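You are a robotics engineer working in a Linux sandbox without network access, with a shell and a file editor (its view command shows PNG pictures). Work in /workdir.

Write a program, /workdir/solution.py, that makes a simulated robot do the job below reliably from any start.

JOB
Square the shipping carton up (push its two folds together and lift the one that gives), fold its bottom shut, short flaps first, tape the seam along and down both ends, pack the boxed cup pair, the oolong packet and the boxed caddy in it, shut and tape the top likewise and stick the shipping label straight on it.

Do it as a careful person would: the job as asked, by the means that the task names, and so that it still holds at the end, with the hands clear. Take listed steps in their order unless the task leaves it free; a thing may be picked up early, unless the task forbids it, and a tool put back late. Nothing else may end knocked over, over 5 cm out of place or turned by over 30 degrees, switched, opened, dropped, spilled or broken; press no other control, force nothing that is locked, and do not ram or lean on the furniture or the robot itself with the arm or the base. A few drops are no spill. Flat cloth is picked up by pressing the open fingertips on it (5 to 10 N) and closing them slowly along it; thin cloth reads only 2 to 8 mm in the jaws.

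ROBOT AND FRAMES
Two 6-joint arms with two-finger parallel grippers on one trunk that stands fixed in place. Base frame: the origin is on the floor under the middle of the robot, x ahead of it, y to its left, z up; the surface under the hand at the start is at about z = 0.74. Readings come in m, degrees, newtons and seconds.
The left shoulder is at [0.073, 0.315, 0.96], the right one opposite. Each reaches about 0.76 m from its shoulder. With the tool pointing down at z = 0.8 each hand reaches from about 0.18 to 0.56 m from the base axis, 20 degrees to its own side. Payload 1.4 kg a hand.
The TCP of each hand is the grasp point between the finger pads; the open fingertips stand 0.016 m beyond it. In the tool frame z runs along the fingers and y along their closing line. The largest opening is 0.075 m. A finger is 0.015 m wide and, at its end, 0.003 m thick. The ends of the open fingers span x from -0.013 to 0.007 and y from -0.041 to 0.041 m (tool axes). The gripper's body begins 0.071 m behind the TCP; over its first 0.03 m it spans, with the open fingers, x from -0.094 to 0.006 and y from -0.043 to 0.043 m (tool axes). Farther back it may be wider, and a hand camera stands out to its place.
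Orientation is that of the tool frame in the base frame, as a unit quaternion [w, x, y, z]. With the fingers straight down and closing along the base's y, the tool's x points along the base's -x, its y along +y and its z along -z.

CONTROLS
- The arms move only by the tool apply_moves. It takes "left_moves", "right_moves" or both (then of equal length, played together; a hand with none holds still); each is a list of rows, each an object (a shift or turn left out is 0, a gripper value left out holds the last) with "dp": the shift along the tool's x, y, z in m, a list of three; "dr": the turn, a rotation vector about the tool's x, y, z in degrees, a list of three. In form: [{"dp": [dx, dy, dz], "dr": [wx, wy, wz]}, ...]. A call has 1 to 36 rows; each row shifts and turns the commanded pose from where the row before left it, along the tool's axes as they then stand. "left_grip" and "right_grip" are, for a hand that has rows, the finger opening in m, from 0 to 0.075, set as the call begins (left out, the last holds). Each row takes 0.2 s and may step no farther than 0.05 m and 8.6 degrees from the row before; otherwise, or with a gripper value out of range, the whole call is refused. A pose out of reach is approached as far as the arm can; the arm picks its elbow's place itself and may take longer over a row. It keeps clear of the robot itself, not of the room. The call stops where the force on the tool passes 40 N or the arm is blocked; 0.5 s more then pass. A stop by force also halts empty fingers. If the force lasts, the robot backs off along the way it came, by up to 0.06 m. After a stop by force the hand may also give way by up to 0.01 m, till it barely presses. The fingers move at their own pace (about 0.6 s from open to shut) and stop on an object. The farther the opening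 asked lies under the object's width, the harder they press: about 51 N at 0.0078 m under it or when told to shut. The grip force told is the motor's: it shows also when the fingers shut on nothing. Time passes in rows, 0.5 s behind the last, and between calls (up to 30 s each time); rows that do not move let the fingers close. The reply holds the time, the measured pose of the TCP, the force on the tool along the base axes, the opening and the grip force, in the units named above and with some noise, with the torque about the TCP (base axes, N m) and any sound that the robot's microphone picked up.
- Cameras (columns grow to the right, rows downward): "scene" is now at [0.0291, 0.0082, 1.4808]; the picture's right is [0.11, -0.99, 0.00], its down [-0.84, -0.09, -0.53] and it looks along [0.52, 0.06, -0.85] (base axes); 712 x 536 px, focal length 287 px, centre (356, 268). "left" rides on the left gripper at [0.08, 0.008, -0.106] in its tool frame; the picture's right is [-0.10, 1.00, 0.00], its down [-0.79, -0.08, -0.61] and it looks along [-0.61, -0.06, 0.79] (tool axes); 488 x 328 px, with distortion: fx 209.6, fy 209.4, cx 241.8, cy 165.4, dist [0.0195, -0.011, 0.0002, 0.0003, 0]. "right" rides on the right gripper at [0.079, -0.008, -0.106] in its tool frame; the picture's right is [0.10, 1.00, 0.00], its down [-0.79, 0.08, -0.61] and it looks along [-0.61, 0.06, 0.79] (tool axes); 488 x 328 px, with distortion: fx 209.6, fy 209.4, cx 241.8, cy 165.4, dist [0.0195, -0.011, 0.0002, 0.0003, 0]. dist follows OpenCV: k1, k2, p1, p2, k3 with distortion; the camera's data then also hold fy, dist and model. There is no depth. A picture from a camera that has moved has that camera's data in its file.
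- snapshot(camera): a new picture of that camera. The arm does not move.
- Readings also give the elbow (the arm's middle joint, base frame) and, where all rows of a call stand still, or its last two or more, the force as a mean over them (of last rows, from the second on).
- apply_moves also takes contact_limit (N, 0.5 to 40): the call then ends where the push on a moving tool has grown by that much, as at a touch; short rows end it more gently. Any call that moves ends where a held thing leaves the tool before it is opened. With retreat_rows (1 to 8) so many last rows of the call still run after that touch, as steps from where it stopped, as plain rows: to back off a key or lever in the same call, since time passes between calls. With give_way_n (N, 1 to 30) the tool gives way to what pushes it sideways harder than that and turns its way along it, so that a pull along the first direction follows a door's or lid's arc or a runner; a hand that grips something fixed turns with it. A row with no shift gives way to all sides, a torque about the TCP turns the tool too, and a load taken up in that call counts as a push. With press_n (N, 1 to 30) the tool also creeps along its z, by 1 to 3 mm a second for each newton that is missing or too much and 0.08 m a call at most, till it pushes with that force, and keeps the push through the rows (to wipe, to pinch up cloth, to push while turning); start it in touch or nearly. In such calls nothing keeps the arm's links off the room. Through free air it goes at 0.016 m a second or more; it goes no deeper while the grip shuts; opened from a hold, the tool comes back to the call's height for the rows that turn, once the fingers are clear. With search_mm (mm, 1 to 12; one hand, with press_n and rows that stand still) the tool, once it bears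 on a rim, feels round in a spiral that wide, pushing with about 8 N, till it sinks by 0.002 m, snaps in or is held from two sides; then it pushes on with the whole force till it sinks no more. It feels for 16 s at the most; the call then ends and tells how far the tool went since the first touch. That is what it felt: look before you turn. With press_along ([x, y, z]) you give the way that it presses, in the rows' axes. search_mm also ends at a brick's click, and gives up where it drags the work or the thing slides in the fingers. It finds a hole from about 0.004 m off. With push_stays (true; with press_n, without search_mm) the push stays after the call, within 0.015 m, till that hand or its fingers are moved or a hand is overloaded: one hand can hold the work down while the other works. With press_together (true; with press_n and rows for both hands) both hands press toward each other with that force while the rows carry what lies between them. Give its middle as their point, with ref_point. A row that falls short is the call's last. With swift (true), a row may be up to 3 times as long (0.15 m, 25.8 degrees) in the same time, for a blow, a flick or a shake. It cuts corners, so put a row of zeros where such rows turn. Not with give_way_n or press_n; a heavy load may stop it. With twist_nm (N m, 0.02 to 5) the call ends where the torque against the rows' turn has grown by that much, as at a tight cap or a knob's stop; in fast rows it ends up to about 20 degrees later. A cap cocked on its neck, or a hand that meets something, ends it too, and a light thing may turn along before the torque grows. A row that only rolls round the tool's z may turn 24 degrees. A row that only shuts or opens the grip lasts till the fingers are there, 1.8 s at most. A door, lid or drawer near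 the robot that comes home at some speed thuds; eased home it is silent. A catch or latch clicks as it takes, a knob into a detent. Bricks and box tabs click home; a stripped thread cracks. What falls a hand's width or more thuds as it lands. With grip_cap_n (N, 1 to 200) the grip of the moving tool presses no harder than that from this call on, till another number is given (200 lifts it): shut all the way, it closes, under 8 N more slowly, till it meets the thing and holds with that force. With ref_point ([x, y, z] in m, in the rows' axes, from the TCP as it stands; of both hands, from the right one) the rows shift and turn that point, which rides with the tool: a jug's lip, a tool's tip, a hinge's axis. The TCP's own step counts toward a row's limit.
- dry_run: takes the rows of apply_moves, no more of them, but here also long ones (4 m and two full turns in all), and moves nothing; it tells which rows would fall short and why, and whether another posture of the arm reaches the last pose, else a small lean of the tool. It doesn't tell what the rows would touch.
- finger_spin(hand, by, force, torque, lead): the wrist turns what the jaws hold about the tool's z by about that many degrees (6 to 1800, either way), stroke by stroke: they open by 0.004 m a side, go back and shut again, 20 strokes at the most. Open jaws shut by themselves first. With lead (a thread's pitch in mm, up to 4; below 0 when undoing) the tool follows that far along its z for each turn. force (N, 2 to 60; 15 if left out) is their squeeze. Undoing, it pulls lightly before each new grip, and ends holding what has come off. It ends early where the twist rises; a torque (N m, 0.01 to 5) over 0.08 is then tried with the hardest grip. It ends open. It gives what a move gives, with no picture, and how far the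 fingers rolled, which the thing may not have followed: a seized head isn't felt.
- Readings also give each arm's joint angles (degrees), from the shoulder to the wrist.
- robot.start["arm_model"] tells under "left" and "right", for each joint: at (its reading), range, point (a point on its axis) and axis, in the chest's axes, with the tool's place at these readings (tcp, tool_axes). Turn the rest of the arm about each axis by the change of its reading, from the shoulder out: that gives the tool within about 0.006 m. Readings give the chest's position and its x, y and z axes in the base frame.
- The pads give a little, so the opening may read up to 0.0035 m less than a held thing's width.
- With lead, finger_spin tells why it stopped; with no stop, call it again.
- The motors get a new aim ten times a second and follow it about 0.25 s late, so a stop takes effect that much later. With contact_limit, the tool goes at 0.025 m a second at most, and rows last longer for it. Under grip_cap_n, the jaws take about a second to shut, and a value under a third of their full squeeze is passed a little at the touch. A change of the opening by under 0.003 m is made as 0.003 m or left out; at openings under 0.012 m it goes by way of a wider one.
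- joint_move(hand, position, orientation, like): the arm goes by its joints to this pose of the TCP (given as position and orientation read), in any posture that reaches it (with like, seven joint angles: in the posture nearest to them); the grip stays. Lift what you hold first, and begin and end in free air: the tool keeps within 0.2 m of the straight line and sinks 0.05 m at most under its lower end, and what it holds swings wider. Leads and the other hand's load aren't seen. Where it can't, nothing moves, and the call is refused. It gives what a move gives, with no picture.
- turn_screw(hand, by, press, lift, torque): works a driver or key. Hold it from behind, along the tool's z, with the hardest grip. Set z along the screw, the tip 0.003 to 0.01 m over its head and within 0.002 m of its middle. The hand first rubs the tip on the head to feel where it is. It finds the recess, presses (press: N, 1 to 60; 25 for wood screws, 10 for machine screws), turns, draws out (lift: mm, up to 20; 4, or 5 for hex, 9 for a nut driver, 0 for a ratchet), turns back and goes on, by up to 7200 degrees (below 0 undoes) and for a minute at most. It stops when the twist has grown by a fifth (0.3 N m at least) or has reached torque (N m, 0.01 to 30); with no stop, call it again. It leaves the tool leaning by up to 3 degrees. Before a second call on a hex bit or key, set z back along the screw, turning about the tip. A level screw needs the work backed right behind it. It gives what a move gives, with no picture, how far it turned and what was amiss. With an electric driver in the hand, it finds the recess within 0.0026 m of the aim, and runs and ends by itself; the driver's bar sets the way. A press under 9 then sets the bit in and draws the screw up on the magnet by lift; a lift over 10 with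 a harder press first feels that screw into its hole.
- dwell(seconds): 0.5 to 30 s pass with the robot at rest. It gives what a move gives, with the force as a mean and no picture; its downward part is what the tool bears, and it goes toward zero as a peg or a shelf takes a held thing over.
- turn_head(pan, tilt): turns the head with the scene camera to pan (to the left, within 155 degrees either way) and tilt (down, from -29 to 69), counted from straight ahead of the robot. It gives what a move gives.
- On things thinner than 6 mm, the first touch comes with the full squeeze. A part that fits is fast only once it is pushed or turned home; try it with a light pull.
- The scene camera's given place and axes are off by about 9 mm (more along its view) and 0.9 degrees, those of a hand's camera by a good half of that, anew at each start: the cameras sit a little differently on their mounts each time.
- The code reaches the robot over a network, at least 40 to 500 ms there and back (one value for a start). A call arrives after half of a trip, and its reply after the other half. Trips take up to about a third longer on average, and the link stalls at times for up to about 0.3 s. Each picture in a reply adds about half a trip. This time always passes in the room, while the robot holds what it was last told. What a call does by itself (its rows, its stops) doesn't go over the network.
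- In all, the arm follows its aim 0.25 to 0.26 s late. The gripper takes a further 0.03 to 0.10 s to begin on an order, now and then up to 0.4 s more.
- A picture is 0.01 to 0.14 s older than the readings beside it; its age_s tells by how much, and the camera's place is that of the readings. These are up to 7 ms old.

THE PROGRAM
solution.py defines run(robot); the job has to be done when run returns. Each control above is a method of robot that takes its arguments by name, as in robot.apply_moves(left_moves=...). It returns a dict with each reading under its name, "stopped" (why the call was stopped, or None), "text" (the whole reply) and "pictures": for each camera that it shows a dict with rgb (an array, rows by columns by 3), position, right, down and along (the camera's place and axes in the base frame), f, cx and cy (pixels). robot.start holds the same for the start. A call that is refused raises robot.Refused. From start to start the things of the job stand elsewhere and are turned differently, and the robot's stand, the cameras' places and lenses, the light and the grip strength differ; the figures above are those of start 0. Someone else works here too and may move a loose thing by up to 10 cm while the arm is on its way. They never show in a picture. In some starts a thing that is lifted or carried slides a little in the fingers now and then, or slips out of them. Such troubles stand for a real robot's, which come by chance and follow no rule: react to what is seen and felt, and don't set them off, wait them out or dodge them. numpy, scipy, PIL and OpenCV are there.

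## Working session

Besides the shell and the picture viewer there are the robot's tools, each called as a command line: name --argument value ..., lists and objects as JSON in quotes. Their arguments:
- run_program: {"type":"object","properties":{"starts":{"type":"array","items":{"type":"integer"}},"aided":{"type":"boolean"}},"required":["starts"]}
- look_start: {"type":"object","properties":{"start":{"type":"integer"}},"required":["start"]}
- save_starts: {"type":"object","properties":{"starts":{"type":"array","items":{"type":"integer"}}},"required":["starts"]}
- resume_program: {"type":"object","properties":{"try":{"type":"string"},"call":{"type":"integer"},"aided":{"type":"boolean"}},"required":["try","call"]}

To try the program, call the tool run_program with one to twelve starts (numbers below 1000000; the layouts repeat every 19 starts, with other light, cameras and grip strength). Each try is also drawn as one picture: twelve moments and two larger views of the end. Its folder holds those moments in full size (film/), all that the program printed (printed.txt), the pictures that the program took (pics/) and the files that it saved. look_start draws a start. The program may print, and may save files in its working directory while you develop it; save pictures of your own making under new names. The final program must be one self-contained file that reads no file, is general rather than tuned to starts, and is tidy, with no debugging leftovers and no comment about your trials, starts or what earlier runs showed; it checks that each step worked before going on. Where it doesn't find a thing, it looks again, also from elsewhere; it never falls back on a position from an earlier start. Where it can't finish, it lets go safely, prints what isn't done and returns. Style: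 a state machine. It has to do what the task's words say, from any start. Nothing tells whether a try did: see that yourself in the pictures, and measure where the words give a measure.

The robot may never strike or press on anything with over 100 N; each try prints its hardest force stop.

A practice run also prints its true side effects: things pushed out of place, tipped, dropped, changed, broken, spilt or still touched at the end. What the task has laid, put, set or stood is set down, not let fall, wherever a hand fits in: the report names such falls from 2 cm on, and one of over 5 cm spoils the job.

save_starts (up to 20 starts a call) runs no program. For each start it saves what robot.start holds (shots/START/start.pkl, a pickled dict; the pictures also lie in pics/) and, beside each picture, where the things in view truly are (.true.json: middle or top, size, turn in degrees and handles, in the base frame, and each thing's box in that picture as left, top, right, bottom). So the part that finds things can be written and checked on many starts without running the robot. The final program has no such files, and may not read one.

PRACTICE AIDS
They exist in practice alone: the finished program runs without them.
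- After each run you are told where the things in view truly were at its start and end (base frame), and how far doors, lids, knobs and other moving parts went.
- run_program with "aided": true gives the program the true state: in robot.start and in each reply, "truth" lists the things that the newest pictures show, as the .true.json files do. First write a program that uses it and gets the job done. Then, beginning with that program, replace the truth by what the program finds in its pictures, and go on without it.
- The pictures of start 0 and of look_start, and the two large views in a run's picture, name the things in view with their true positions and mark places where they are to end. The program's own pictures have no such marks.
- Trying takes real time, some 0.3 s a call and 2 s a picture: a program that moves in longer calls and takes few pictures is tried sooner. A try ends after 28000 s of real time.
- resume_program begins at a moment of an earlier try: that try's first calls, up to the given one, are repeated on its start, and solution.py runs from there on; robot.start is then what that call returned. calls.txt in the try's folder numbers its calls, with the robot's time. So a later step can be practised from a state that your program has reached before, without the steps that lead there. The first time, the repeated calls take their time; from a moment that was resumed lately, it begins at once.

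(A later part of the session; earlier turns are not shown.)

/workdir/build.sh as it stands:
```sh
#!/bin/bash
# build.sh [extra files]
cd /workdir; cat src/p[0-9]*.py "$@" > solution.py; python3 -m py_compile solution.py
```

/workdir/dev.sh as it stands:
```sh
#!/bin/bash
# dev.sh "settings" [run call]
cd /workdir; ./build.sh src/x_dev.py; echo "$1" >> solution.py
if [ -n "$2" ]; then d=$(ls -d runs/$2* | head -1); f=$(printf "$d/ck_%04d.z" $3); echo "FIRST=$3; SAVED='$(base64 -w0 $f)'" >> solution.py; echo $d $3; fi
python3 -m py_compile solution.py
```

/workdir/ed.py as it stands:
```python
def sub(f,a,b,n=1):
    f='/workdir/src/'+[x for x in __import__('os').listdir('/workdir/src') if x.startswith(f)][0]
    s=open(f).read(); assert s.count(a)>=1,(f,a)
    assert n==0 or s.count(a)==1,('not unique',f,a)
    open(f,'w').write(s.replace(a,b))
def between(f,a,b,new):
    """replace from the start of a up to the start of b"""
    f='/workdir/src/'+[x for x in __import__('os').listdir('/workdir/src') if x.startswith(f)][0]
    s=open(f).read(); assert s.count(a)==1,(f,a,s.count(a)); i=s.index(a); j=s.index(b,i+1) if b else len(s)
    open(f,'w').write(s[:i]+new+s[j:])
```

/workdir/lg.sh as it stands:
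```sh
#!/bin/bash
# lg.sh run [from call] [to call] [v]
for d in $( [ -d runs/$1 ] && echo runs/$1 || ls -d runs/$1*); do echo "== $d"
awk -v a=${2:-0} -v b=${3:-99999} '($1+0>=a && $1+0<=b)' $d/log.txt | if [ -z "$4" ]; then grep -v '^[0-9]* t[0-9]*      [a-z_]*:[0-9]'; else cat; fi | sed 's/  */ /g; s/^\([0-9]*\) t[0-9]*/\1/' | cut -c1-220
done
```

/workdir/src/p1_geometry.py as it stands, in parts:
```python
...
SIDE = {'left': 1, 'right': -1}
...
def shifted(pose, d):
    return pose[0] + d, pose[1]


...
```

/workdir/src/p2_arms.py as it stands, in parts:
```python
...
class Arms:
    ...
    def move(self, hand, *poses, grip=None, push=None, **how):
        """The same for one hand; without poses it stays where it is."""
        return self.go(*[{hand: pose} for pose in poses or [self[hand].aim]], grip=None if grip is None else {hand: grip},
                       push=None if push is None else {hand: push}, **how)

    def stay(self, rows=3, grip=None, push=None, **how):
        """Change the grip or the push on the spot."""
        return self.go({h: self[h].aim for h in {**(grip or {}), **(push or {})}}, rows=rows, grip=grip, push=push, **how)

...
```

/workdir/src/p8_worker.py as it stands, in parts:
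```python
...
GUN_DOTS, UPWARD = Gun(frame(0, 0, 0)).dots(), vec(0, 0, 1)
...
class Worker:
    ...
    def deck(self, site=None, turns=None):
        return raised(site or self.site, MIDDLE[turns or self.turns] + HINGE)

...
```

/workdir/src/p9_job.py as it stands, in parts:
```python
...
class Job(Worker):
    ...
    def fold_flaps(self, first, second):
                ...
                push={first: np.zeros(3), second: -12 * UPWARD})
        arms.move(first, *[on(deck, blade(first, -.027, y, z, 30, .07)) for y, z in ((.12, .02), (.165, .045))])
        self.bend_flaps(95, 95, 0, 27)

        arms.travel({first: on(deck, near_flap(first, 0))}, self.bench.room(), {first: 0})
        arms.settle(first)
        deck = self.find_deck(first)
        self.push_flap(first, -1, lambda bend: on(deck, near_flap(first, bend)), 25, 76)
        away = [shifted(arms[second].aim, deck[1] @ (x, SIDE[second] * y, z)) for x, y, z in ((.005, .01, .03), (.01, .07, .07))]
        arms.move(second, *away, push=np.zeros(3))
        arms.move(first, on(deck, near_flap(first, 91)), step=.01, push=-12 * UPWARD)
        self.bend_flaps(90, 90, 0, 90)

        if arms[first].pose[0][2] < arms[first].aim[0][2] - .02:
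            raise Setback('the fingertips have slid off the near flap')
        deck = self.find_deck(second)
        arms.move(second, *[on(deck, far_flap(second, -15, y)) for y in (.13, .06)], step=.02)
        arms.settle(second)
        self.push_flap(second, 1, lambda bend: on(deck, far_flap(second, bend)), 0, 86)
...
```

```bash
cd /workdir && sleep 30; pgrep -af mock3; cat tmp/mockall.txt | cut -c1-400
```

```text
0 [gun 42,-43,-50] [air] [ket] > sq(42,9,16)1.0 <l(40,16,16)1.3 fo(41,10,8)1.3 > ta(42,-8,55)1.1 > <l(48,-2,10)1.3 <l(48,3,10)1.3 [air] pa(36,13,-10)1.0 pa(36,13,-10)0.3 [ket] pa(36,13,-10)1.0 pa(36,13,-10)0.3 [ddy] pa(36,13,-10)1.0 > fo(42,12,8)1.3 > ta(44,-8,55)1.1 > la(44,-6,5)1.3 [gun 57,-32,4] | 519 calls 30s 
1 [gun 38,-48,-57] [air] [ket] > sq(41,4,8)1.1 <l(39,11,8)1.3 fo(41,6,0)1.3 > ta(44,-14,55)1.1 > <l(50,-17,0)1.3 <l(51,-17,0)1.3 > pa(39,7,-10)0.3 [air] > pa(39,15,-10)1.0 pa(39,15,-10)0.4 pa(39,15,-10)0.3 [ddy] pa(39,15,-10)1.0 > fo(42,12,8)1.3 > ta(44,-14,50)1.1 > la(41,-11,5)1.3 [gun 61,-38,0] | 532 calls 33s 
2 [gun 38,-43,-57] [air] [ket] > [air] [ket] sq(42,9,8)1.0 > <l(39,12,0)1.3 fo(39,10,8)1.3 > ta(42,-6,55)1.1 > <l(47,-6,10)1.3 <l(47,0,10)1.3 > pa(42,7,-10)0.3 [air] > pa(39,12,-10)1.0 pa(39,12,-10)1.0 pa(39,12,-10)0.3 [ddy] pa(39,12,-10)1.0 > fo(42,12,8)1.3 > ta(42,-9,55)1.1 > la(42,-8,5)1.3 [gun 55,-35,-1] | 563 calls 35s 
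3 [gun 43,-36,-43] [air] [ket] > [ket] sq(38,12,8)0.6 <l(36,19,8)1.3 fo(39,10,8)1.2 > ta(41,-3,60)1.0 > <l(36,12,0)1.3 <l(38,16,0)1.3 pa(38,16,0)0.3 [air] > pa(38,16,-10)1.0 pa(38,16,-10)0.7 pa(38,16,-10)0.3 [ddy] pa(38,16,-10)1.0 > fo(41,18,16)1.3 > ta(41,-3,55)0.9 > la(39,4,5)1.3 [gun 51,-21,-2] | 531 calls 52s 
4 [gun 44,-41,-50] [air] [ket] > [air] [ket] sq(44,12,8)1.1 <l(42,19,8)1.3 fo(45,7,0)1.3 > ta(48,-9,55)1.1 > <l(54,-8,0)1.3 <l(56,-8,0)1.3 > pa(45,19,-10)1.0 pa(45,19,-10)0.5 pa(45,19,-10)0.3 [ddy] pa(45,19,-10)1.0 > fo(47,13,8)1.3 > ta(48,-9,55)1.1 > la(48,-2,5)1.3 [gun 66,-29,0] | 527 calls 29s 
5 [gun 42,-40,-50] [air] [ket] > sq(42,13,8)1.3 <l(41,20,8)1.3 fo(42,10,8)1.3 > ta(45,-5,60)1.1 > <l(48,-6,10)1.3 <l(50,-6,10)1.3 [air] pa(41,16,-10)0.9 pa(41,16,-10)0.6 pa(41,16,-10)0.3 [drag ddy]  [ddy] pa(41,16,-10)0.9 > fo(44,12,8)1.3 > ta(45,-5,55)1.1 > la(45,-2,5)1.3 [gun 62,-29,-1] | 513 calls 30s 
6 [air] [ket] [ddy] > sq(36,0,0)0.9 [gun 34,-53,-71] <l(36,7,0)1.2 fo(36,6,0)1.3 [gun 35,-54,-64] > ta(38,-15,45)0.7 > <l(36,-3,0)1.3 <l(39,-2,0)1.3 [air] > pa(38,10,-10)1.0 > pa(38,6,-30)1.0 pa(38,6,-30)0.3 [ddy] pa(38,6,-30)1.0 > fo(41,10,8)1.1 > ta(38,-18,45)1.0 > la(34,-12,5)1.3 [gun 51,-45,3] | 551 calls 149s 
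8 [gun 41,-42,-50] [air] [ket] [ddy] > [ddy] sq(38,12,8)1.2 <l(36,19,8)1.1 fo(38,6,0)1.3 > ta(41,-6,55)1.1 > <l(38,7,0)1.3 <l(39,10,0)1.3 pa(38,12,-10)0.8 pa(38,12,-10)0.3 [ket] > pa(39,15,-10)1.0 pa(39,15,-10)1.0 > fo(41,10,16)1.3 > ta(39,-9,45)1.0 > la(39,-3,5)1.3 [gun 52,-29,0] | 527 calls 26s 
9 [gun 35,-54,-64] [air] [ket] [ddy] > [ket] sq(39,0,8)1.3 <l(38,7,8)1.3 fo(38,6,0)1.3 > ta(41,-5,55)1.0 > <l(41,-3,0)1.3 <l(41,-2,0)1.3 > pa(41,6,-10)0.3 [air] > pa(41,6,-30)1.0 pa(41,6,-30)1.0 pa(41,6,-30)1.0 > fo(42,7,8)1.3 > ta(39,-9,45)1.1 > la(39,-9,5)1.3 [gun 56,-41,3] | 539 calls 31s 
10 [gun 42,-45,-50] [air] [ket] > [ket] sq(47,7,0)1.2 [ket] <l(47,14,0)1.2 fo(47,6,0)1.3 > ta(45,-9,55)1.1 > <l(53,-12,0)1.3 <l(54,-12,0)1.3 [air] pa(39,13,0)0.6 pa(39,13,0)0.8 pa(39,13,0)0.3 [ddy] pa(39,13,0)0.8 > fo(42,12,8)1.3 > ta(45,-5,55)1.1 > la(45,-5,5)1.3 [gun 62,-35,-1] | 530 calls 30s pack/approach/l/room:-2 pack/close_in/l/room:-2
11 [gun 41,-44,-50] [air] [ddy] > sq(38,9,8)1.0 > <l(34,13,0)1.3 fo(39,7,0)1.3 > ta(41,-9,50)1.1 > <l(41,6,0)1.3 <l(41,9,0)1.3 pa(39,9,-20)1.0 [air] pa(39,9,-20)1.0 pa(39,9,-20)0.3 [ket] pa(39,9,-20)1.0 pa(39,9,-20)1.0 > fo(42,10,8)1.3 > ta(41,-12,45)1.1 > la(41,-2,5)1.3 [gun 51,-28,1] | 514 calls 23s 
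12 [gun 33,-55,-64] [ket] [ddy] [drag air]  [air] > [air] [ddy] sq(34,-5,0)0.6 [air] <l(34,2,0)1.3 fo(34,3,0)1.3 > ta(36,-18,50)0.9 > <l(34,-5,0)1.3 [air] [air] <l(38,-2,0)1.3 [ket] [ddy] > pa(36,7,-20)1.0 pa(36,7,-20)1.0 > pa(36,1,-30)0.6 > fo(39,10,8)0.8 > ta(38,-20,45)1.0 > la(34,-14,5)1.3 [gun 46,-44,0] | 614 calls 115s square/take/r/body:-11 square/put/r/body:-11 tidy/put/r/body:-11
13 [gun 39,-48,-50] [air] [ddy] [drag ket]  [ket] > [ket] [ddy] sq(33,3,0)0.6 [ddy] <l(33,10,0)1.3 fo(34,6,0)1.3 > ta(39,-12,55)1.1 > <l(33,3,0)1.3 [ddy] <l(38,4,0)1.3 pa(36,9,-10)1.0 pa(36,9,-10)1.0 pa(36,9,-10)1.0 > fo(39,6,16)1.0 > ta(38,-18,45)0.6 > la(36,-6,5)1.3 [gun 47,-32,2] | 551 calls 46s square/take/r/body:-2 square/put/r/body:-1 tidy/put/r/body:-2
14 [gun 43,-35,-43] [air] [ket] > sq(38,13,8)0.7 <l(36,20,8)0.9 fo(39,12,8)1.2 > ta(41,-3,55)0.8 > <l(36,13,0)1.3 <l(39,16,10)1.3 pa(39,16,0)0.4 pa(39,16,0)1.0 pa(39,16,0)0.3 [ddy] pa(39,16,0)1.0 > fo(41,16,16)1.3 > ta(41,-3,50)1.1 > la(41,3,5)1.3 [gun 51,-23,1] | 490 calls 41s 
15 [gun 46,-35,-43] [air] [ket] > [ket] sq(41,13,8)0.7 [ket] <l(39,20,8)1.2 fo(36,10,8)1.2 > ta(41,0,60)1.0 > <l(39,13,0)1.3 <l(47,16,0)1.3 pa(45,15,-10)0.7 > pa(44,16,-10)1.0 pa(44,16,-10)0.7 > fo(42,13,8)1.3 > ta(42,-3,55)1.1 > la(42,3,5)1.3 [gun 56,-23,2] | 515 calls 44s 
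16 [gun 35,-49,-57] [air] [ket] [ddy] > [ket] sq(33,1,0)0.6 <l(33,8,0)1.3 fo(34,-2,0)1.3 > ta(39,-12,50)1.0 > <l(33,1,0)1.3 <l(38,1,10)1.3 > pa(38,9,-10)0.3 [air] pa(38,9,-10)1.0 pa(38,9,-10)0.3 [ket] pa(38,9,-10)1.0 pa(38,9,-10)0.8 > fo(38,16,16)0.6 > > ta(39,-11,50)0.8 > la(36,-8,5)1.3 [gun 47,-35,-1] | 554 calls 92s square/take/r/body:-2 tidy/put/r/body:-2
17 [gun 41,-46,-57] [air] [ket] [ddy] > [ket] sq(39,9,8)1.0 [ket] <l(38,16,8)1.0 fo(41,7,0)1.3 > ta(41,-8,55)1.1 > <l(41,4,0)1.3 <l(45,10,0)1.3 pa(44,10,0)0.3 [drag air]  [air] > pa(41,13,-10)1.0 pa(41,13,-10)1.0 pa(41,13,-10)1.0 > fo(42,13,16)1.3 > ta(41,-11,55)1.0 > la(41,-8,5)1.3 [gun 51,-34,0] | 554 calls 28s 
18 [gun 39,-45,-50] [air] [ddy] > [ddy] [drag air]  [air] sq(38,9,8)1.1 [air] <l(36,16,8)1.0 fo(38,10,8)1.3 > ta(39,-11,60)1.1 > <l(36,4,0)1.3 [air] <l(38,7,0)1.3 pa(39,9,-20)1.0 pa(39,9,-20)0.3 [ket] pa(39,9,-20)1.0 pa(39,9,-20)1.0 > fo(42,12,8)1.3 > ta(39,-12,50)1.0 > la(39,-5,5)1.3 [gun 52,-30,2] | 554 calls 28s 
```

```bash
cd /workdir && ls runs | tail -14; grep CHECK runs/092_start77*/log.txt | head -8; ./dev.sh "MAX_SETBACKS=3; STOP='s.state==\"tape_bottom\"'" 092_start77 219
```

```text
090_start63
091_start63
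092_start76
092_start77
092_start78
092_start79
092_start80
092_start81
092_start82
092_start84
092_start85
092_start86
092_start87
092_start88
54 t149 CHECK square 0 square:2240
57 t151 CHECK square 0 prepare:2067/square
138 t261 CHECK square 0 prepare:2067/square
195 t352 CHECK fold_bottom 0 prepare:2067/roll
219 t392 CHECK fold_bottom 1 prepare:2067/fold_flaps
274 t495 CHECK fold_bottom 3 prepare:2067/roll
302 t539 CHECK fold_bottom 3 prepare:2067/roll
310 t550 CHECK fold_bottom 3 prepare:2067/roll
runs/092_start77 219
```

resume_program --try "092_start77" --call 219 --aided true

```text
start 77: the program ran to its end; ended at 485 s after 52 calls; force stops 0; side effects: none; picture: runs/093_start77/film.png
truly, at the start (base frame, m): shipping carton middle [0.427, -0.006, 0.742], turned -76.0 degrees; boxed cup pair middle [0.467, 0.31, 0.759], turned 175.0 degrees; shipping carton inside top [0.386, -0.016, 0.813], turned -76.0 degrees; oolong packet middle [0.515, 0.208, 0.757], turned 43.0 degrees; boxed caddy middle [0.577, 0.317, 0.76], turned 152.0 degrees; shipping carton back bottom flap middle [0.379, -0.162, 0.751], turned to 0.0 degrees (shut 90.0, open 0.0); shipping carton front bottom flap middle [0.346, -0.026, 0.742], turned to 0.0 degrees (shut 90.0, open 0.0); shipping carton left bottom flap middle [0.342, 0.004, 0.748], turned to 0.0 degrees (shut 90.0, open 0.0); shipping carton back wall middle [0.461, -0.142, 0.751], turned to 178.0 degrees (shut 90.0, open 0.0); shipping carton left wall middle [0.42, 0.023, 0.748], turned to 2.0 degrees (shut 90.0, open 0.0); infuser basket middle [0.385, 0.55, 0.758], turned 90.0 degrees; millstone lid middle [0.395, 0.46, 0.752], turned 90.0 degrees; crank handle middle [0.385,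 0.629, 0.77], turned 90.0 degrees; shipping carton back top flap middle [0.542, -0.122, 0.751], turned to 0.0 degrees (shut 90.0, open 0.0); shipping carton front top flap middle [0.508, 0.014, 0.742], turned to 0.0 degrees (shut 90.0, open 0.0); shipping carton left top flap middle [0.497, 0.042, 0.748], turned to 0.0 degrees (shut 90.0, open 0.0)
truly, at the end (base frame, m): shipping carton middle [0.358, 0.058, 0.859], turned -94.0 degrees; boxed cup pair middle [0.492, 0.373, 0.759], turned 120.0 degrees; oolong packet middle [0.571, 0.216, 0.757], turned 60.0 degrees; boxed caddy middle [0.577, 0.317, 0.76], turned 152.0 degrees; shipping label middle [0.676, -0.386, 0.815], turned -90.0 degrees; red tape gun middle [0.364, -0.339, 0.769], turned -56.0 degrees; tasting cup middle [0.29, -0.55, 0.754], turned 90.0 degrees; tasting cup middle [0.37, -0.55, 0.754], turned 90.0 degrees; millstone lid middle [0.395, 0.46, 0.752], turned 90.0 degrees; infuser basket middle [0.385, 0.55, 0.758], turned 90.0 degrees; tasting cup middle [0.29, -0.63, 0.754], turned 90.0 degrees; tasting cup middle [0.45, -0.55, 0.754], turned 90.0 degrees; tasting cup middle [0.37, -0.63, 0.754], turned 90.0 degrees; shipping carton left wall middle [0.436, 0.155, 0.859], turned to 89.9 degrees (shut 90.0, open 0.0); crank handle middle [0.385, 0.629, 0.77], turned 90.0 degrees; shipping carton left bottom flap middle [0.434, 0.12, 0.905], turned to 86.9 degrees (shut 90.0, open 0.0)
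truly, parts that move: shipping carton back bottom flap turns from 90 (shut) to 0 (open) degrees: 0 at the start, 0 to 90.3 on the way, 51.7 at the end; shipping carton front bottom flap turns from 90 (shut) to 0 (open) degrees: 0 at the start, 0 to 90.3 on the way, 52.1 at the end; shipping carton left bottom flap turns from 90 (shut) to 0 (open) degrees: 0 at the start, 0 to 106.3 on the way, 86.9 at the end; shipping carton back wall turns from 90 (shut) to 0 (open) degrees: 178 at the start, 45 to 178 on the way, 90.1 at the end; shipping carton left wall turns from 90 (shut) to 0 (open) degrees: 2 at the start, 2 to 135 on the way, 89.9 at the end; shipping carton back top flap turns from 90 (shut) to 0 (open) degrees: 0 at the start, 0 to 11 on the way, 10.4 at the end; shipping carton front top flap turns from 90 (shut) to 0 (open) degrees: 0 at the start, -5.1 to 1.7 on the way, 1.7 at the end; shipping carton left top flap turns from 90 (shut) to 0 (open) degrees: 0 at the start, 0 to 1.5 on the way, 0.9 at the end
taping the bottom:
```

```bash
cd /workdir && ./lg.sh 093 ; grep CHECK runs/092_start86*/log.txt | head -8; ./dev.sh "MAX_SETBACKS=3; STOP='s.state==\"tape_bottom\"'" 092_start86 247
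```

```text
== runs/093_start77
220 CHECK fold_bottom 1 prepare:2082/fold_flaps
222 see look_round:1848/prepare m0.92 n133 moved [-1 -0 0] carton at [406 55 860] 7 [89 1 -0 -1 -2 2 2 -1 1] | err [-2 -1 1] true [89 -0 ? ? ? ? ? ? ?] tilt 90
222 READY folding [406 55 0] 7 ease 1.3
226 see approach:1855/fold_flaps m0.90 n325 moved [3 -0 0] carton at [409 55 860] 7 [89 1 -0 1 -1 1 1 -1 -1] | err [1 -1 1] yaw 0.4 true [89 -0 0 0 1 1 -0 0 0] tilt 90
244 see find_deck:2387/fold_flaps m0.95 n154 moved [13 2 0] carton at [422 57 860] 6 [88 95 95 1 28 0 1 -1 -6] | err [0 -2 2] yaw 0.5 true [89 85 106 0 26 ? ? ? -4] tilt 90
253 see find_deck:2387/fold_flaps m0.88 n203 moved [8 -7 0] carton at [430 50 860] -2 [91 90 89 -1 87 0 2 -1 -2] | err [-1 -2 1] yaw 0.1 true [92 90 90 0 90 ? ? ? -1] tilt 90
270 see fold_flaps:2448/fold_bottom m0.92 n304 moved [-12 8 0] carton at [418 58 860] -3 [90 83 88 51 52 -0 -0 -1 1] | err [-0 -1 1] yaw 0.0 true [90 87 87 52 52 ? -0 ? 2] tilt 90
271 CHECK tape_bottom 1 prepare:2082/tape_seam
271 END
53 t157 CHECK square 0 square:2240
56 t159 CHECK square 0 prepare:2067/square
136 t284 CHECK square 0 prepare:2067/square
176 t356 CHECK square 0 square:2240
180 t361 CHECK fold_bottom 0 prepare:2067/roll
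205 t403 CHECK fold_bottom 0 prepare:2067/roll
223 t432 CHECK fold_bottom 0 prepare:2067/roll
247 t473 CHECK fold_bottom 1 prepare:2067/fold_flaps
runs/092_start86 247
```

resume_program --try "092_start86" --call 247 --aided true

```text
start 86: the program ran to its end; ended at 576 s after 55 calls; force stops 0; side effects: none; picture: runs/094_start86/film.png
truly, at the start (base frame, m): shipping carton middle [0.485, 0.075, 0.742], turned -90.0 degrees; boxed cup pair middle [0.584, 0.243, 0.759], turned -38.0 degrees; shipping carton inside top [0.443, 0.075, 0.813], turned -90.0 degrees; oolong packet middle [0.469, 0.321, 0.757], turned 71.0 degrees; boxed caddy middle [0.639, 0.344, 0.76], turned -95.0 degrees; shipping label middle [0.678, -0.335, 0.815], turned -90.0 degrees; shipping carton back bottom flap middle [0.401, -0.065, 0.751], turned to 0.0 degrees (shut 90.0, open 0.0); shipping carton front bottom flap middle [0.401, 0.075, 0.742], turned to 0.0 degrees (shut 90.0, open 0.0); infuser basket middle [0.385, 0.6, 0.758], turned 90.0 degrees; millstone lid middle [0.395, 0.51, 0.752], turned 90.0 degrees; shipping carton back wall middle [0.485, -0.065, 0.751], turned to 178.0 degrees (shut 90.0, open 0.0); shipping carton left bottom flap middle [0.405, 0.105, 0.748], turned to 0.0 degrees (shut 90.0, open 0.0); crank handle middle [0.385, 0.679, 0.77], turned 90.0 degrees; shipping carton left wall middle [0.485, 0.105, 0.748], turned to 2.0 degrees (shut 90.0, open 0.0); parts holder middle [0.385, 0.725, 0.757], turned -90.0 degrees; millstone bowl middle [0.525, 0.524, 0.771], turned -30.0 degrees
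truly, at the end (base frame, m): shipping carton middle [0.389, 0.076, 0.859], turned -102.0 degrees; boxed cup pair middle [0.335, 0.405, 0.759], turned 90.0 degrees; oolong packet middle [0.517, 0.449, 0.757], turned -89.0 degrees; boxed caddy middle [0.639, 0.344, 0.76], turned -95.0 degrees; shipping label middle [0.678, -0.335, 0.815], turned -90.0 degrees; tasting cup middle [0.29, -0.5, 0.754], turned 90.0 degrees; red tape gun middle [0.375, -0.307, 0.769], turned -50.0 degrees; tasting cup middle [0.37, -0.5, 0.754], turned 90.0 degrees; tasting cup middle [0.29, -0.58, 0.754], turned 90.0 degrees; millstone lid middle [0.395, 0.51, 0.752], turned 90.0 degrees; tasting cup middle [0.37, -0.58, 0.754], turned 90.0 degrees; tasting cup middle [0.45, -0.5, 0.754], turned 90.0 degrees; infuser basket middle [0.385, 0.6, 0.758], turned 90.0 degrees; tasting cup middle [0.45, -0.58, 0.754], turned 90.0 degrees; crank handle middle [0.385, 0.679, 0.77], turned 90.0 degrees; shipping carton left wall middle [0.481, 0.159, 0.859], turned to 89.0 degrees (shut 90.0, open 0.0)
truly, parts that move: shipping carton back bottom flap turns from 90 (shut) to 0 (open) degrees: 0 at the start, 0 to 90.3 on the way, 51.9 at the end; shipping carton front bottom flap turns from 90 (shut) to 0 (open) degrees: 0 at the start, 0 to 90.3 on the way, 52.3 at the end; shipping carton back wall turns from 90 (shut) to 0 (open) degrees: 178 at the start, 45 to 178 on the way, 91 at the end; shipping carton left bottom flap turns from 90 (shut) to 0 (open) degrees: 0 at the start, 0 to 106 on the way, 87.6 at the end; shipping carton left wall turns from 90 (shut) to 0 (open) degrees: 2 at the start, 2 to 135 on the way, 89 at the end; shipping carton left top flap turns from 90 (shut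) to 0 (open) degrees: 0 at the start, 0 to 1.3 on the way, 0.9 at the end; shipping carton front top flap turns from 90 (shut) to 0 (open) degrees: 0 at the start, -5 to 4.7 on the way, 1.7 at the end; shipping carton back top flap turns from 90 (shut) to 0 (open) degrees: 0 at the start, 0 to 10.6 on the way, 10 at the end
taping the bottom:
```

```bash
cd /workdir && ./lg.sh 094 ; ./lg.sh 094 270 290 v | cut -c1-200
```

```text
== runs/094_start86
248 CHECK fold_bottom 1 prepare:2082/fold_flaps
250 see look_round:1848/prepare m0.95 n165 moved [-0 -3 0] carton at [452 51 860] -1 [89 -0 1 1 -2 1 4 -1 2] | err [-2 -2 1] true [? -0 ? ? ? ? ? ? ?] tilt 90
250 READY folding [452 51 0] -1 ease 1.3
254 see approach:1855/fold_flaps m0.91 n353 moved [1 3 0] carton at [453 54 860] -1 [91 1 0 2 -0 2 4 -1 1] | err [-2 -1 1] yaw 0.1 true [91 -0 0 0 1 1 ? 0 1] tilt 90
265 >> fold_flaps:2421/fold_bottom stopped in row 4 (left hand): the held thing left the tool; the commanded pose is now the measured one
274 see find_deck:2387/fold_flaps m0.95 n154 moved [13 3 0] carton at [466 56 860] -1 [88 95 95 2 31 2 4 -1 -4] | err [-3 -3 2] yaw 1.3 true [89 84 106 0 27 ? ? ? -4] tilt 90
283 see find_deck:2387/fold_flaps m0.92 n231 moved [8 -14 0] carton at [474 43 860] -11 [88 90 90 1 89 0 5 -1 -1] | err [-2 -3 1] yaw -0.2 true [89 90 90 0 90 ? 0 ? -0] tilt 90
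301 see fold_flaps:2448/fold_bottom m0.87 n302 moved [-14 9 0] carton at [460 51 860] -13 [89 83 88 51 53 1 1 -1 2] | err [-2 -1 1] yaw -0.3 true [89 88 88 52 52 ? 0 ? 2] tilt 90
302 CHECK tape_bottom 1 prepare:2082/tape_seam
302 END
== runs/094_start86
271 fold_flaps:2428/fold_bottom l[365 17 969] e[-0 -1 -6] [0 1 0] F[1 0 1] w0 r[482 -21 901] e[4 -0 -4] [0 -2 0] F[-1 -1 14] w0
272 fold_flaps:2429/fold_bottom l[365 18 977] e[-0 0 2] [0 -1 -0] F[2 -2 2] w0 r[482 -21 901] e[4 -0 -4] [0 -2 0] F[-1 -0 15] w0
274 see find_deck:2387/fold_flaps m0.95 n154 moved [13 3 0] carton at [466 56 860] -1 [88 95 95 2 31 2 4 -1 -4] | err [-3 -3 2] yaw 1.3 true [89 84 106 0 27 ? ? ? -4] tilt 90
275 push_flap:2471/fold_flaps l[401 20 969] e[-1 0 -1] [0 0 -0] F[-3 2 -1] w0 r[482 -21 901] e[3 -0 -3] [0 -2 0] F[-1 0 16] w0
276 push_flap:2477/fold_flaps l[417 21 957] e[3 2 -6] [1 -0 0] F[-6 1 1] w0 r[475 -19 899] e[-3 2 -5] [1 -1 1] F[2 -1 16] w0
277 push_flap:2477/fold_flaps l[428 20 946] e[-2 0 -0] [0 0 -1] F[-6 3 5] w0 r[476 -19 900] e[-2 1 -5] [0 -1 1] F[2 0 16] w0
278 push_flap:2477/fold_flaps l[433 19 938] e[-3 -0 4] [-0 0 -1] F[-3 1 6] w0 r[477 -20 900] e[-1 1 -4] [0 -1 1] F[0 -0 17] w0
279 push_flap:2477/fold_flaps l[434 18 933] e[-3 -1 4] [-0 -0 -1] F[-1 1 8] w0 r[478 -21 900] e[-0 0 -5] [0 -1 1] F[0 0 18] w0
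280 fold_flaps:2433/fold_bottom l[433 15 931] e[-4 -4 3] [-1 0 -2] F[-1 -1 6] w0 r[484 -88 966] e[-2 3 -8] [-1 0 -0] F[1 1 -1] w0
281 fold_flaps:2434/fold_bottom l[433 15 920] e[-5 -4 0] [-1 1 -2] F[-2 1 16] w0
283 see find_deck:2387/fold_flaps m0.92 n231 moved [8 -14 0] carton at [474 43 860] -11 [88 90 90 1 89 0 5 -1 -1] | err [-2 -3 1] yaw -0.2 true [89 90 90 0 90 ? 0 ? -0] tilt 90
284 fold_flaps:2440/fold_bottom l[434 16 920] e[-4 -3 0] [-1 0 -2] F[-2 -0 16] w0 r[557 -50 969] e[-2 -1 -5] [-1 1 -0] F[-4 -2 -0] w0
285 fold_flaps:2441/fold_bottom l[435 16 920] e[-3 -3 0] [-1 0 -2] F[-1 1 15] w0 r[560 -48 973] e[1 1 -1] [-0 -0 -0] F[-3 -2 -0] w0
286 push_flap:2471/fold_flaps l[435 16 920] e[-3 -3 0] [-1 0 -2] F[-1 -0 15] w0 r[547 -43 974] e[3 3 -4] [-0 -0 -0] F[4 0 1] w0
287 push_flap:2477/fold_flaps l[437 15 921] e[-1 -4 1] [-1 -0 -2] F[-7 2 16] w0 r[521 -38 966] e[-6 5 -12] [0 2 1] F[9 -1 0] w0
288 push_flap:2477/fold_flaps l[436 15 920] e[-2 -4 0] [-1 0 -2] F[-6 2 18] w0 r[508 -37 961] e[8 1 -7] [-0 -1 -1] F[9 1 0] w0
289 push_flap:2477/fold_flaps l[436 15 921] e[-3 -4 1] [-1 0 -2] F[-4 2 17] w0 r[505 -36 959] e[16 -1 0] [-0 -3 -2] F[9 1 2] w0
290 push_flap:2477/fold_flaps l[435 15 920] e[-3 -4 0] [-1 0 -2] F[-5 1 18] w0 r[497 -35 952] e[11 -0 -3] [-0 -2 -2] F[8 0 4] w0
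```

```bash
cd /workdir && ./dev.sh "MAX_SETBACKS=3; STOP='s.state==\"tape_bottom\"'; PEEK=('push_flap','fold_flaps:242','fold_flaps:243','fold_flaps:244')" 092_start86 247
```

```text
runs/092_start86 247
```

resume_program --try "092_start86" --call 247 --aided true

```text
start 86: the program ran to its end; ended at 582 s after 80 calls; force stops 0; side effects: none; picture: runs/095_start86/film.png
truly, at the start (base frame, m): shipping carton middle [0.485, 0.075, 0.742], turned -90.0 degrees; boxed cup pair middle [0.584, 0.243, 0.759], turned -38.0 degrees; shipping carton inside top [0.443, 0.075, 0.813], turned -90.0 degrees; oolong packet middle [0.469, 0.321, 0.757], turned 71.0 degrees; boxed caddy middle [0.639, 0.344, 0.76], turned -95.0 degrees; shipping label middle [0.678, -0.335, 0.815], turned -90.0 degrees; shipping carton back bottom flap middle [0.401, -0.065, 0.751], turned to 0.0 degrees (shut 90.0, open 0.0); shipping carton front bottom flap middle [0.401, 0.075, 0.742], turned to 0.0 degrees (shut 90.0, open 0.0); infuser basket middle [0.385, 0.6, 0.758], turned 90.0 degrees; millstone lid middle [0.395, 0.51, 0.752], turned 90.0 degrees; shipping carton back wall middle [0.485, -0.065, 0.751], turned to 178.0 degrees (shut 90.0, open 0.0); shipping carton left bottom flap middle [0.405, 0.105, 0.748], turned to 0.0 degrees (shut 90.0, open 0.0); crank handle middle [0.385, 0.679, 0.77], turned 90.0 degrees; shipping carton left wall middle [0.485, 0.105, 0.748], turned to 2.0 degrees (shut 90.0, open 0.0); parts holder middle [0.385, 0.725, 0.757], turned -90.0 degrees; millstone bowl middle [0.525, 0.524, 0.771], turned -30.0 degrees
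truly, at the end (base frame, m): shipping carton middle [0.391, 0.074, 0.859], turned -102.0 degrees; boxed cup pair middle [0.335, 0.405, 0.759], turned 90.0 degrees; oolong packet middle [0.517, 0.449, 0.757], turned -89.0 degrees; boxed caddy middle [0.639, 0.344, 0.76], turned -95.0 degrees; shipping label middle [0.678, -0.335, 0.815], turned -90.0 degrees; tasting cup middle [0.29, -0.5, 0.754], turned 90.0 degrees; red tape gun middle [0.375, -0.307, 0.769], turned -50.0 degrees; tasting cup middle [0.37, -0.5, 0.754], turned 90.0 degrees; tasting cup middle [0.29, -0.58, 0.754], turned 90.0 degrees; millstone lid middle [0.395, 0.51, 0.752], turned 90.0 degrees; tasting cup middle [0.37, -0.58, 0.754], turned 90.0 degrees; tasting cup middle [0.45, -0.5, 0.754], turned 90.0 degrees; infuser basket middle [0.385, 0.6, 0.758], turned 90.0 degrees; tasting cup middle [0.45, -0.58, 0.754], turned 90.0 degrees; crank handle middle [0.385, 0.679, 0.77], turned 90.0 degrees; shipping carton left wall middle [0.482, 0.157, 0.859], turned to 88.0 degrees (shut 90.0, open 0.0)
truly, parts that move: shipping carton back bottom flap turns from 90 (shut) to 0 (open) degrees: 0 at the start, 0 to 89.8 on the way, 51.7 at the end; shipping carton front bottom flap turns from 90 (shut) to 0 (open) degrees: 0 at the start, 0 to 90.3 on the way, 52.6 at the end; shipping carton back wall turns from 90 (shut) to 0 (open) degrees: 178 at the start, 89.1 to 178 on the way, 92 at the end; shipping carton left bottom flap turns from 90 (shut) to 0 (open) degrees: 0 at the start, 0 to 106 on the way, 88.4 at the end; shipping carton left wall turns from 90 (shut) to 0 (open) degrees: 2 at the start, 2 to 90.7 on the way, 88 at the end; shipping carton right bottom flap turns from 90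 (shut) to 0 (open) degrees: 0.1 at the start, 0.1 to 106.7 on the way, 88.3 at the end; shipping carton right wall turns from 90 (shut) to 0 (open) degrees: 90.7 at the start, 87.7 to 90.9 on the way, 88 at the end; shipping carton right top flap turns from 90 (shut) to 0 (open) degrees: 0.4 at the start, 0.4 to 0.4 on the way, 0.4 at the end
taping the bottom:
```

```bash
cd /workdir && grep peek runs/095*/log.txt | sed 's/  */ /g; s/\/fold_[a-z]*//' | cut -c1-200; sed -n 2418,2446p solution.py | cut -c1-100
```

```text
263 t498 peek fold_flaps:2421 carton at [453 54 860] -1 [91 1 0 2 -0 2 4 -1 1] | err [-8 -5 1] yaw -1.0 true [88 101 106 0 5 ? ? 2 0] tilt 90
265 t500 peek fold_flaps:2421 carton at [453 54 860] -1 [91 1 0 2 -0 2 4 -1 1] | err [-13 -5 1] yaw -1.0 true [88 99 106 0 25 ? ? ? -3] tilt 90
267 t502 peek fold_flaps:2421 carton at [453 54 860] -1 [91 1 0 2 -0 2 4 -1 1] | err [-13 -5 1] yaw -1.0 true [88 95 106 0 43 ? ? ? -3] tilt 90
270 t506 peek fold_flaps:2421 carton at [453 54 860] -1 [91 1 0 2 -0 2 4 -1 1] | err [-13 -5 1] yaw -1.0 true [88 90 106 0 52 ? ? ? -2] tilt 90
273 t513 peek fold_flaps:2423 carton at [453 54 860] -1 [91 1 0 2 -0 2 4 -1 1] | err [-17 -6 2] yaw 0.7 true [89 90 107 0 28 ? ? ? -5] tilt 90
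275 t516 peek fold_flaps:2425 carton at [453 54 860] -1 [91 1 0 2 -0 2 4 -1 1] | err [-17 -6 2] yaw 0.7 true [89 85 107 0 28 ? ? ? -5] tilt 90
278 t522 peek fold_flaps:2428 carton at [453 54 860] -1 [91 95 95 0 27 2 4 -1 1] | err [-16 -6 2] yaw 0.7 true [89 85 107 0 28 ? ? ? -4] tilt 90
280 t523 peek fold_flaps:2429 carton at [453 54 860] -1 [91 95 95 0 27 2 4 -1 1] | err [-16 -6 2] yaw 0.7 true [89 85 107 0 28 ? ? ? -4] tilt 90
284 t526 peek push_flap:2471 carton at [466 57 860] -1 [88 95 95 2 31 2 4 -1 -4] | err [-2 -2 2] yaw 1.2 true [89 ? 107 0 28 ? ? ? -4] tilt 90
286 t528 peek push_flap:2477 carton at [466 57 860] -1 [88 95 95 2 31 2 4 -1 -4] | err [-0 -2 1] yaw 1.8 true [90 86 106 0 44 ? ? ? -2] tilt 90
288 t530 peek push_flap:2477 carton at [466 57 860] -1 [88 95 95 2 31 2 4 -1 -4] | err [-1 -2 1] yaw 2.3 true [90 87 106 0 56 ? ? ? -2] tilt 90
290 t532 peek push_flap:2477 carton at [466 57 860] -1 [88 95 95 2 31 2 4 -1 -4] | err [-1 -2 1] yaw 2.9 true [91 88 106 0 70 ? ? ? -2] tilt 90
292 t533 peek push_flap:2477 carton at [466 57 860] -1 [88 95 95 2 31 2 4 -1 -4] | err [-1 -2 1] yaw 2.9 true [91 89 106 0 79 ? ? ? -2] tilt 90
294 t536 peek fold_flaps:2433 carton at [466 57 860] -1 [88 95 95 2 31 2 4 -1 -4] | err [-3 11 1] yaw 9.9 true [88 ? 88 0 78 ? 0 ? 1] tilt 90
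296 t538 peek fold_flaps:2434 carton at [466 57 860] -1 [88 95 95 2 31 2 4 -1 -4] | err [-4 11 1] yaw 9.9 true [88 ? 90 0 90 ? 0 ? -0] tilt 90
300 t542 peek fold_flaps:2440 carton at [474 43 860] -11 [87 90 90 1 89 1 2 -2 -1] | err [-2 -2 1] yaw 0.1 true [88 90 90 0 90 ? 0 ? -1] tilt 90
302 t543 peek fold_flaps:2441 carton at [474 43 860] -11 [87 90 90 1 89 1 2 -2 -1] | err [-2 -2 1] yaw 0.1 true [88 90 90 0 90 ? 0 ? -1] tilt 90
304 t545 peek push_flap:2471 carton at [474 43 860] -11 [87 90 90 1 89 1 2 -2 -1] | err [-2 -2 1] yaw 0.1 true [88 90 90 2 90 ? 0 ? -1] tilt 90
306 t547 peek push_flap:2477 carton at [474 43 860] -11 [87 90 90 1 89 1 2 -2 -1] | err [-2 -2 1] yaw 0.1 true [88 90 90 20 90 ? 0 ? -1] tilt 90
308 t549 peek push_flap:2477 carton at [474 43 860] -11 [87 90 90 1 89 1 2 -2 -1] | err [-2 -2 1] yaw 0.1 true [88 90 90 32 90 ? 0 ? -1] tilt 90
310 t551 peek push_flap:2477 carton at [474 43 860] -11 [87 90 90 1 89 1 2 -2 -1] | err [-2 -2 1] yaw 0.1 true [88 90 90 35 90 ? 0 ? -1] tilt 90
312 t552 peek push_flap:2477 carton at [474 43 860] -11 [87 90 90 1 89 1 2 -2 -1] | err [-2 -2 1] yaw 0.1 true [88 90 90 45 90 ? 0 ? -1] tilt 90
314 t554 peek push_flap:2477 carton at [474 43 860] -11 [87 90 90 1 89 1 2 -2 -1] | err [-2 -2 1] yaw 0.1 true [88 90 90 66 90 ? 0 ? -1] tilt 90
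316 t556 peek push_flap:2477 carton at [474 43 860] -11 [87 90 90 1 89 1 2 -2 -1] | err [-2 -2 1] yaw 0.1 true [88 90 90 87 90 ? 0 ? -1] tilt 90
319 t568 peek fold_flaps:2444 carton at [474 43 860] -11 [87 90 90 1 89 1 2 -2 -1] | err [10 -7 1] yaw 1.2 true [88 88 88 52 53 ? 0 ? 2] tilt 90
321 t570 peek fold_flaps:2446 carton at [474 43 860] -11 [87 90 90 1 89 1 2 -2 -1] | err [10 -7 1] yaw 1.2 true [88 88 88 52 53 ? 0 ? 2] tilt 90

        # The first hand rolls, so that its upper finger leans the near long flap over its short fla
        for roll, width in ((30, .067), (45, .05), (58, .034), (66, .024)):
            arms.move(first, on(deck, blade(first, -.022, .1, 0, roll, width)), rows=3, grip=width)
        arms.wait(4)
        arms.go({first: on(deck, blade(first, -.027, .1, .003, 35, .07)), second: arms[second].aim},
                push={first: np.zeros(3), second: -12 * UPWARD})
        arms.move(first, *[on(deck, blade(first, -.027, y, z, 30, .07)) for y, z in ((.12, .02), (.1
        self.bend_flaps(95, 95, 0, 27)

        arms.travel({first: on(deck, near_flap(first, 0))}, self.bench.room(), {first: 0})
        arms.settle(first)
        deck = self.find_deck(first)
        self.push_flap(first, -1, lambda bend: on(deck, near_flap(first, bend)), 25, 76)
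        away = [shifted(arms[second].aim, deck[1] @ (x, SIDE[second] * y, z)) for x, y, z in ((.005,
        arms.move(second, *away, push=np.zeros(3))
        arms.move(first, on(deck, near_flap(first, 91)), step=.01, push=-12 * UPWARD)
        self.bend_flaps(90, 90, 0, 90)

        if arms[first].pose[0][2] < arms[first].aim[0][2] - .02:
            raise Setback('the fingertips have slid off the near flap')
        deck = self.find_deck(second)
        arms.move(second, *[on(deck, far_flap(second, -15, y)) for y in (.13, .06)], step=.02)
        arms.settle(second)
        self.push_flap(second, 1, lambda bend: on(deck, far_flap(second, bend)), 0, 86)
        arms.wait(8)
        arms.go(*[{first: on(deck, near_flap(first, bend)), second: on(deck, far_flap(second, bend))
                push=dict.fromkeys(HANDS, np.zeros(3)))
        arms.go({h: shifted(arms[h].aim, deck[1] @ v) for h, v in mirrored(0, .08, .03).items()}, st
```

```bash
cd /workdir && cat > tmp/e.py <<'EOF'
from ed import *
sub('p9', """        away = [shifted(arms[second].aim, deck[1] @ (x, SIDE[second] * y, z)) for x, y, z in ((.005, .01, .03), (.01, .07, .07))]
        arms.move(second, *away, push=np.zeros(3))
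""", """        arms.stay(push={first: -9 * UPWARD, second: np.zeros(3)})
        arms.move(second, *[shifted(arms[second].aim, deck[1] @ (.005, SIDE[second] * y, z)) for y, z in ((.002, .035), (.07, .07))])
""")
EOF
PYTHONPATH=. python3 tmp/e.py && ./dev.sh "MAX_SETBACKS=3; STOP='s.state==\"tape_bottom\"'" 092_start86 247
```

```text
runs/092_start86 247
```

resume_program --try "092_start86" --call 247 --aided true

```text
start 86: the program ran to its end; ended at 577 s after 56 calls; force stops 0; side effects: none; picture: runs/096_start86/film.png
truly, at the start (base frame, m): shipping carton middle [0.485, 0.075, 0.742], turned -90.0 degrees; boxed cup pair middle [0.584, 0.243, 0.759], turned -38.0 degrees; shipping carton inside top [0.443, 0.075, 0.813], turned -90.0 degrees; oolong packet middle [0.469, 0.321, 0.757], turned 71.0 degrees; boxed caddy middle [0.639, 0.344, 0.76], turned -95.0 degrees; shipping label middle [0.678, -0.335, 0.815], turned -90.0 degrees; shipping carton back bottom flap middle [0.401, -0.065, 0.751], turned to 0.0 degrees (shut 90.0, open 0.0); shipping carton front bottom flap middle [0.401, 0.075, 0.742], turned to 0.0 degrees (shut 90.0, open 0.0); infuser basket middle [0.385, 0.6, 0.758], turned 90.0 degrees; millstone lid middle [0.395, 0.51, 0.752], turned 90.0 degrees; shipping carton back wall middle [0.485, -0.065, 0.751], turned to 178.0 degrees (shut 90.0, open 0.0); shipping carton left bottom flap middle [0.405, 0.105, 0.748], turned to 0.0 degrees (shut 90.0, open 0.0); crank handle middle [0.385, 0.679, 0.77], turned 90.0 degrees; shipping carton left wall middle [0.485, 0.105, 0.748], turned to 2.0 degrees (shut 90.0, open 0.0); parts holder middle [0.385, 0.725, 0.757], turned -90.0 degrees; millstone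 bowl middle [0.525, 0.524, 0.771], turned -30.0 degrees
truly, at the end (base frame, m): shipping carton middle [0.384, 0.08, 0.859], turned -96.0 degrees; boxed cup pair middle [0.335, 0.405, 0.759], turned 90.0 degrees; oolong packet middle [0.517, 0.449, 0.757], turned -89.0 degrees; boxed caddy middle [0.639, 0.344, 0.76], turned -95.0 degrees; shipping label middle [0.678, -0.335, 0.815], turned -90.0 degrees; tasting cup middle [0.29, -0.5, 0.754], turned 90.0 degrees; red tape gun middle [0.375, -0.307, 0.769], turned -50.0 degrees; tasting cup middle [0.37, -0.5, 0.754], turned 90.0 degrees; tasting cup middle [0.29, -0.58, 0.754], turned 90.0 degrees; millstone lid middle [0.395, 0.51, 0.752], turned 90.0 degrees; tasting cup middle [0.37, -0.58, 0.754], turned 90.0 degrees; tasting cup middle [0.45, -0.5, 0.754], turned 90.0 degrees; infuser basket middle [0.385, 0.6, 0.758], turned 90.0 degrees; tasting cup middle [0.45, -0.58, 0.754], turned 90.0 degrees; shipping carton left wall middle [0.466, 0.174, 0.859], turned to 89.9 degrees (shut 90.0, open 0.0); shipping carton left bottom flap middle [0.462, 0.138, 0.905], turned to 86.9 degrees (shut 90.0, open 0.0)
truly, parts that move: shipping carton back bottom flap turns from 90 (shut) to 0 (open) degrees: 0 at the start, 0 to 90.3 on the way, 51.7 at the end; shipping carton front bottom flap turns from 90 (shut) to 0 (open) degrees: 0 at the start, 0 to 90.3 on the way, 52.1 at the end; shipping carton back wall turns from 90 (shut) to 0 (open) degrees: 178 at the start, 87.4 to 178 on the way, 90.1 at the end; shipping carton left bottom flap turns from 90 (shut) to 0 (open) degrees: 0 at the start, 0 to 106.4 on the way, 86.9 at the end; shipping carton left wall turns from 90 (shut) to 0 (open) degrees: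 2 at the start, 2 to 92.6 on the way, 89.9 at the end; shipping carton right bottom flap turns from 90 (shut) to 0 (open) degrees: 0.1 at the start, 0.1 to 106.8 on the way, 86.9 at the end; shipping carton right wall turns from 90 (shut) to 0 (open) degrees: 90.7 at the start, 88.9 to 92.6 on the way, 89.9 at the end; shipping carton right top flap turns from 90 (shut) to 0 (open) degrees: 0.4 at the start, 0.4 to 0.4 on the way, 0.4 at the end
taping the bottom:
```

```bash
cd /workdir && ./lg.sh 096; grep CHECK runs/092_start81*/log.txt | tail -12;  ./dev.sh "MAX_SETBACKS=3; STOP='s.state==\"fold_top\"'" 092_start81 487
```

```text
== runs/096_start86
248 CHECK fold_bottom 1 prepare:2082/fold_flaps
250 see look_round:1848/prepare m0.95 n165 moved [-0 -3 0] carton at [452 51 860] -1 [89 -0 1 1 -2 1 4 -1 2] | err [-2 -2 1] true [? -0 ? ? ? ? ? ? ?] tilt 90
250 READY folding [452 51 0] -1 ease 1.3
254 see approach:1855/fold_flaps m0.91 n347 moved [1 3 0] carton at [453 54 860] -1 [91 1 0 2 -0 2 4 -1 1] | err [-2 -1 1] yaw 0.1 true [91 -0 0 0 1 1 0 0 1] tilt 90
265 >> fold_flaps:2421/fold_bottom stopped in row 4 (left hand): the held thing left the tool; the commanded pose is now the measured one
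274 see find_deck:2387/fold_flaps m0.96 n156 moved [13 3 0] carton at [466 56 860] -2 [88 95 95 3 30 2 4 -1 -3] | err [-3 -3 2] yaw 1.3 true [90 83 107 0 26 ? 0 ? -3] tilt 90
284 see find_deck:2387/fold_flaps m0.89 n247 moved [6 -1 0] carton at [472 56 860] -6 [92 90 90 0 90 1 4 -1 -4] | err [-1 -3 2] yaw -0.5 true [92 90 90 0 90 ? 0 ? -3] tilt 90
302 see fold_flaps:2448/fold_bottom m0.89 n360 moved [-16 8 0] carton at [456 64 860] -7 [91 86 88 51 50 0 6 -3 2] | err [-1 -2 1] yaw 0.0 true [90 87 87 52 52 1 0 ? 2] tilt 90
303 CHECK tape_bottom 1 prepare:2082/tape_seam
303 END
1132 t2046 CHECK pack 3 drag:1976/move_aside
1149 t2075 CHECK pack 3 drag:1976/move_aside
1166 t2106 CHECK pack 3 drag:1976/move_aside
1174 t2115 CHECK pack 3 prepare:2067/pack
1190 t2146 CHECK pack 3 drag:1976/move_aside
1204 t2172 CHECK pack 3 drag:1976/move_aside
1221 t2201 CHECK pack 3 drag:1976/move_aside
1229 t2211 CHECK pack 3 prepare:2067/pack
1242 t2237 CHECK pack 3 drag:1976/move_aside
1259 t2267 CHECK pack 3 drag:1976/move_aside
1273 t2293 CHECK pack 3 drag:1976/move_aside
1281 t2303 CHECK pack 3 tidy:2750/attempt
runs/092_start81 487
```

resume_program --try "092_start81" --call 487 --aided true

```text
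start 81: the program ran to its end; ended at 1193 s after 159 calls; force stops 0; side effects: none; picture: runs/097_start81/film.png
truly, at the start (base frame, m): boxed cup pair middle [0.399, 0.315, 0.759], turned -71.0 degrees; shipping carton inside top [0.443, 0.125, 0.813], turned -90.0 degrees; oolong packet middle [0.572, 0.315, 0.757], turned -108.0 degrees; boxed caddy middle [0.662, 0.374, 0.76], turned 99.0 degrees; shipping label middle [0.678, -0.285, 0.815], turned -90.0 degrees; shipping carton back bottom flap middle [0.401, -0.015, 0.751], turned to 0.0 degrees (shut 90.0, open 0.0); shipping carton left bottom flap middle [0.405, 0.155, 0.748], turned to 0.0 degrees (shut 90.0, open 0.0); shipping carton front bottom flap middle [0.401, 0.125, 0.742], turned to 0.0 degrees (shut 90.0, open 0.0); shipping carton back wall middle [0.485, -0.015, 0.751], turned to 178.0 degrees (shut 90.0, open 0.0); shipping carton left wall middle [0.485, 0.155, 0.748], turned to 2.0 degrees (shut 90.0, open 0.0); red tape gun middle [0.479, -0.239, 0.769], turned 0.0 degrees; shipping carton back top flap middle [0.569, -0.015, 0.751], turned to 0.0 degrees (shut 90.0, open 0.0); millstone lid middle [0.395, 0.56, 0.752], turned 90.0 degrees; shipping carton left top flap middle [0.565, 0.155, 0.748], turned to 0.0 degrees (shut 90.0, open 0.0); shipping carton front top flap middle [0.569, 0.125, 0.742], turned to 0.0 degrees (shut 90.0, open 0.0)
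truly, at the end (base frame, m): shipping carton middle [0.481, 0.151, 0.79], turned -99.0 degrees; boxed cup pair middle [0.412, 0.202, 0.766], turned -98.0 degrees; shipping carton inside top [0.41, 0.162, 0.748], turned -99.0 degrees; oolong packet middle [0.415, 0.202, 0.802], turned -98.0 degrees; boxed caddy middle [0.397, 0.1, 0.767], turned -9.0 degrees; shipping label middle [0.678, -0.285, 0.815], turned -90.0 degrees; tasting cup middle [0.29, -0.45, 0.754], turned 90.0 degrees; tasting cup middle [0.29, -0.53, 0.754], turned 90.0 degrees; tasting cup middle [0.37, -0.45, 0.754], turned 90.0 degrees; shipping carton back top flap middle [0.339, 0.173, 0.874], turned to 0.8 degrees (shut 90.0, open 0.0); shipping carton left top flap middle [0.425, 0.262, 0.87], turned to 0.7 degrees (shut 90.0, open 0.0); tasting cup middle [0.37, -0.53, 0.754], turned 90.0 degrees; red tape gun middle [0.383, -0.231, 0.769], turned -49.0 degrees; shipping carton left wall middle [0.425, 0.263, 0.79], turned to 89.9 degrees (shut 90.0, open 0.0); shipping carton back wall middle [0.338, 0.173, 0.79], turned to 90.1 degrees (shut 90.0, open 0.0); tasting cup middle [0.45, -0.45, 0.754], turned 90.0 degrees
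truly, parts that move: shipping carton back bottom flap turns from 90 (shut) to 0 (open) degrees: 0 at the start, -1.5 to 90.3 on the way, 90 at the end; shipping carton left bottom flap turns from 90 (shut) to 0 (open) degrees: 0 at the start, 0 to 105.2 on the way, 89.7 at the end; shipping carton front bottom flap turns from 90 (shut) to 0 (open) degrees: 0 at the start, -1 to 90.4 on the way, 90.1 at the end; shipping carton back wall turns from 90 (shut) to 0 (open) degrees: 178 at the start, 45 to 178 on the way, 90.1 at the end; shipping carton left wall turns from 90 (shut) to 0 (open) degrees: 2 at the start, 2 to 135 on the way, 89.9 at the end; shipping carton back top flap turns from 90 (shut) to 0 (open) degrees: 0 at the start, 0 to 10.7 on the way, 0.8 at the end; shipping carton left top flap turns from 90 (shut) to 0 (open) degrees: 0 at the start, 0 to 1.9 on the way, 0.7 at the end; shipping carton front top flap turns from 90 (shut) to 0 (open) degrees: 0 at the start, -4.5 to 1.6 on the way, 0.8 at the end
packing: there is no room to take the boxed caddy
packing: there is no room to take the boxed caddy
packing: there is no room to take the boxed caddy
packing: what the left hand held has slipped out
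folding the top:
```

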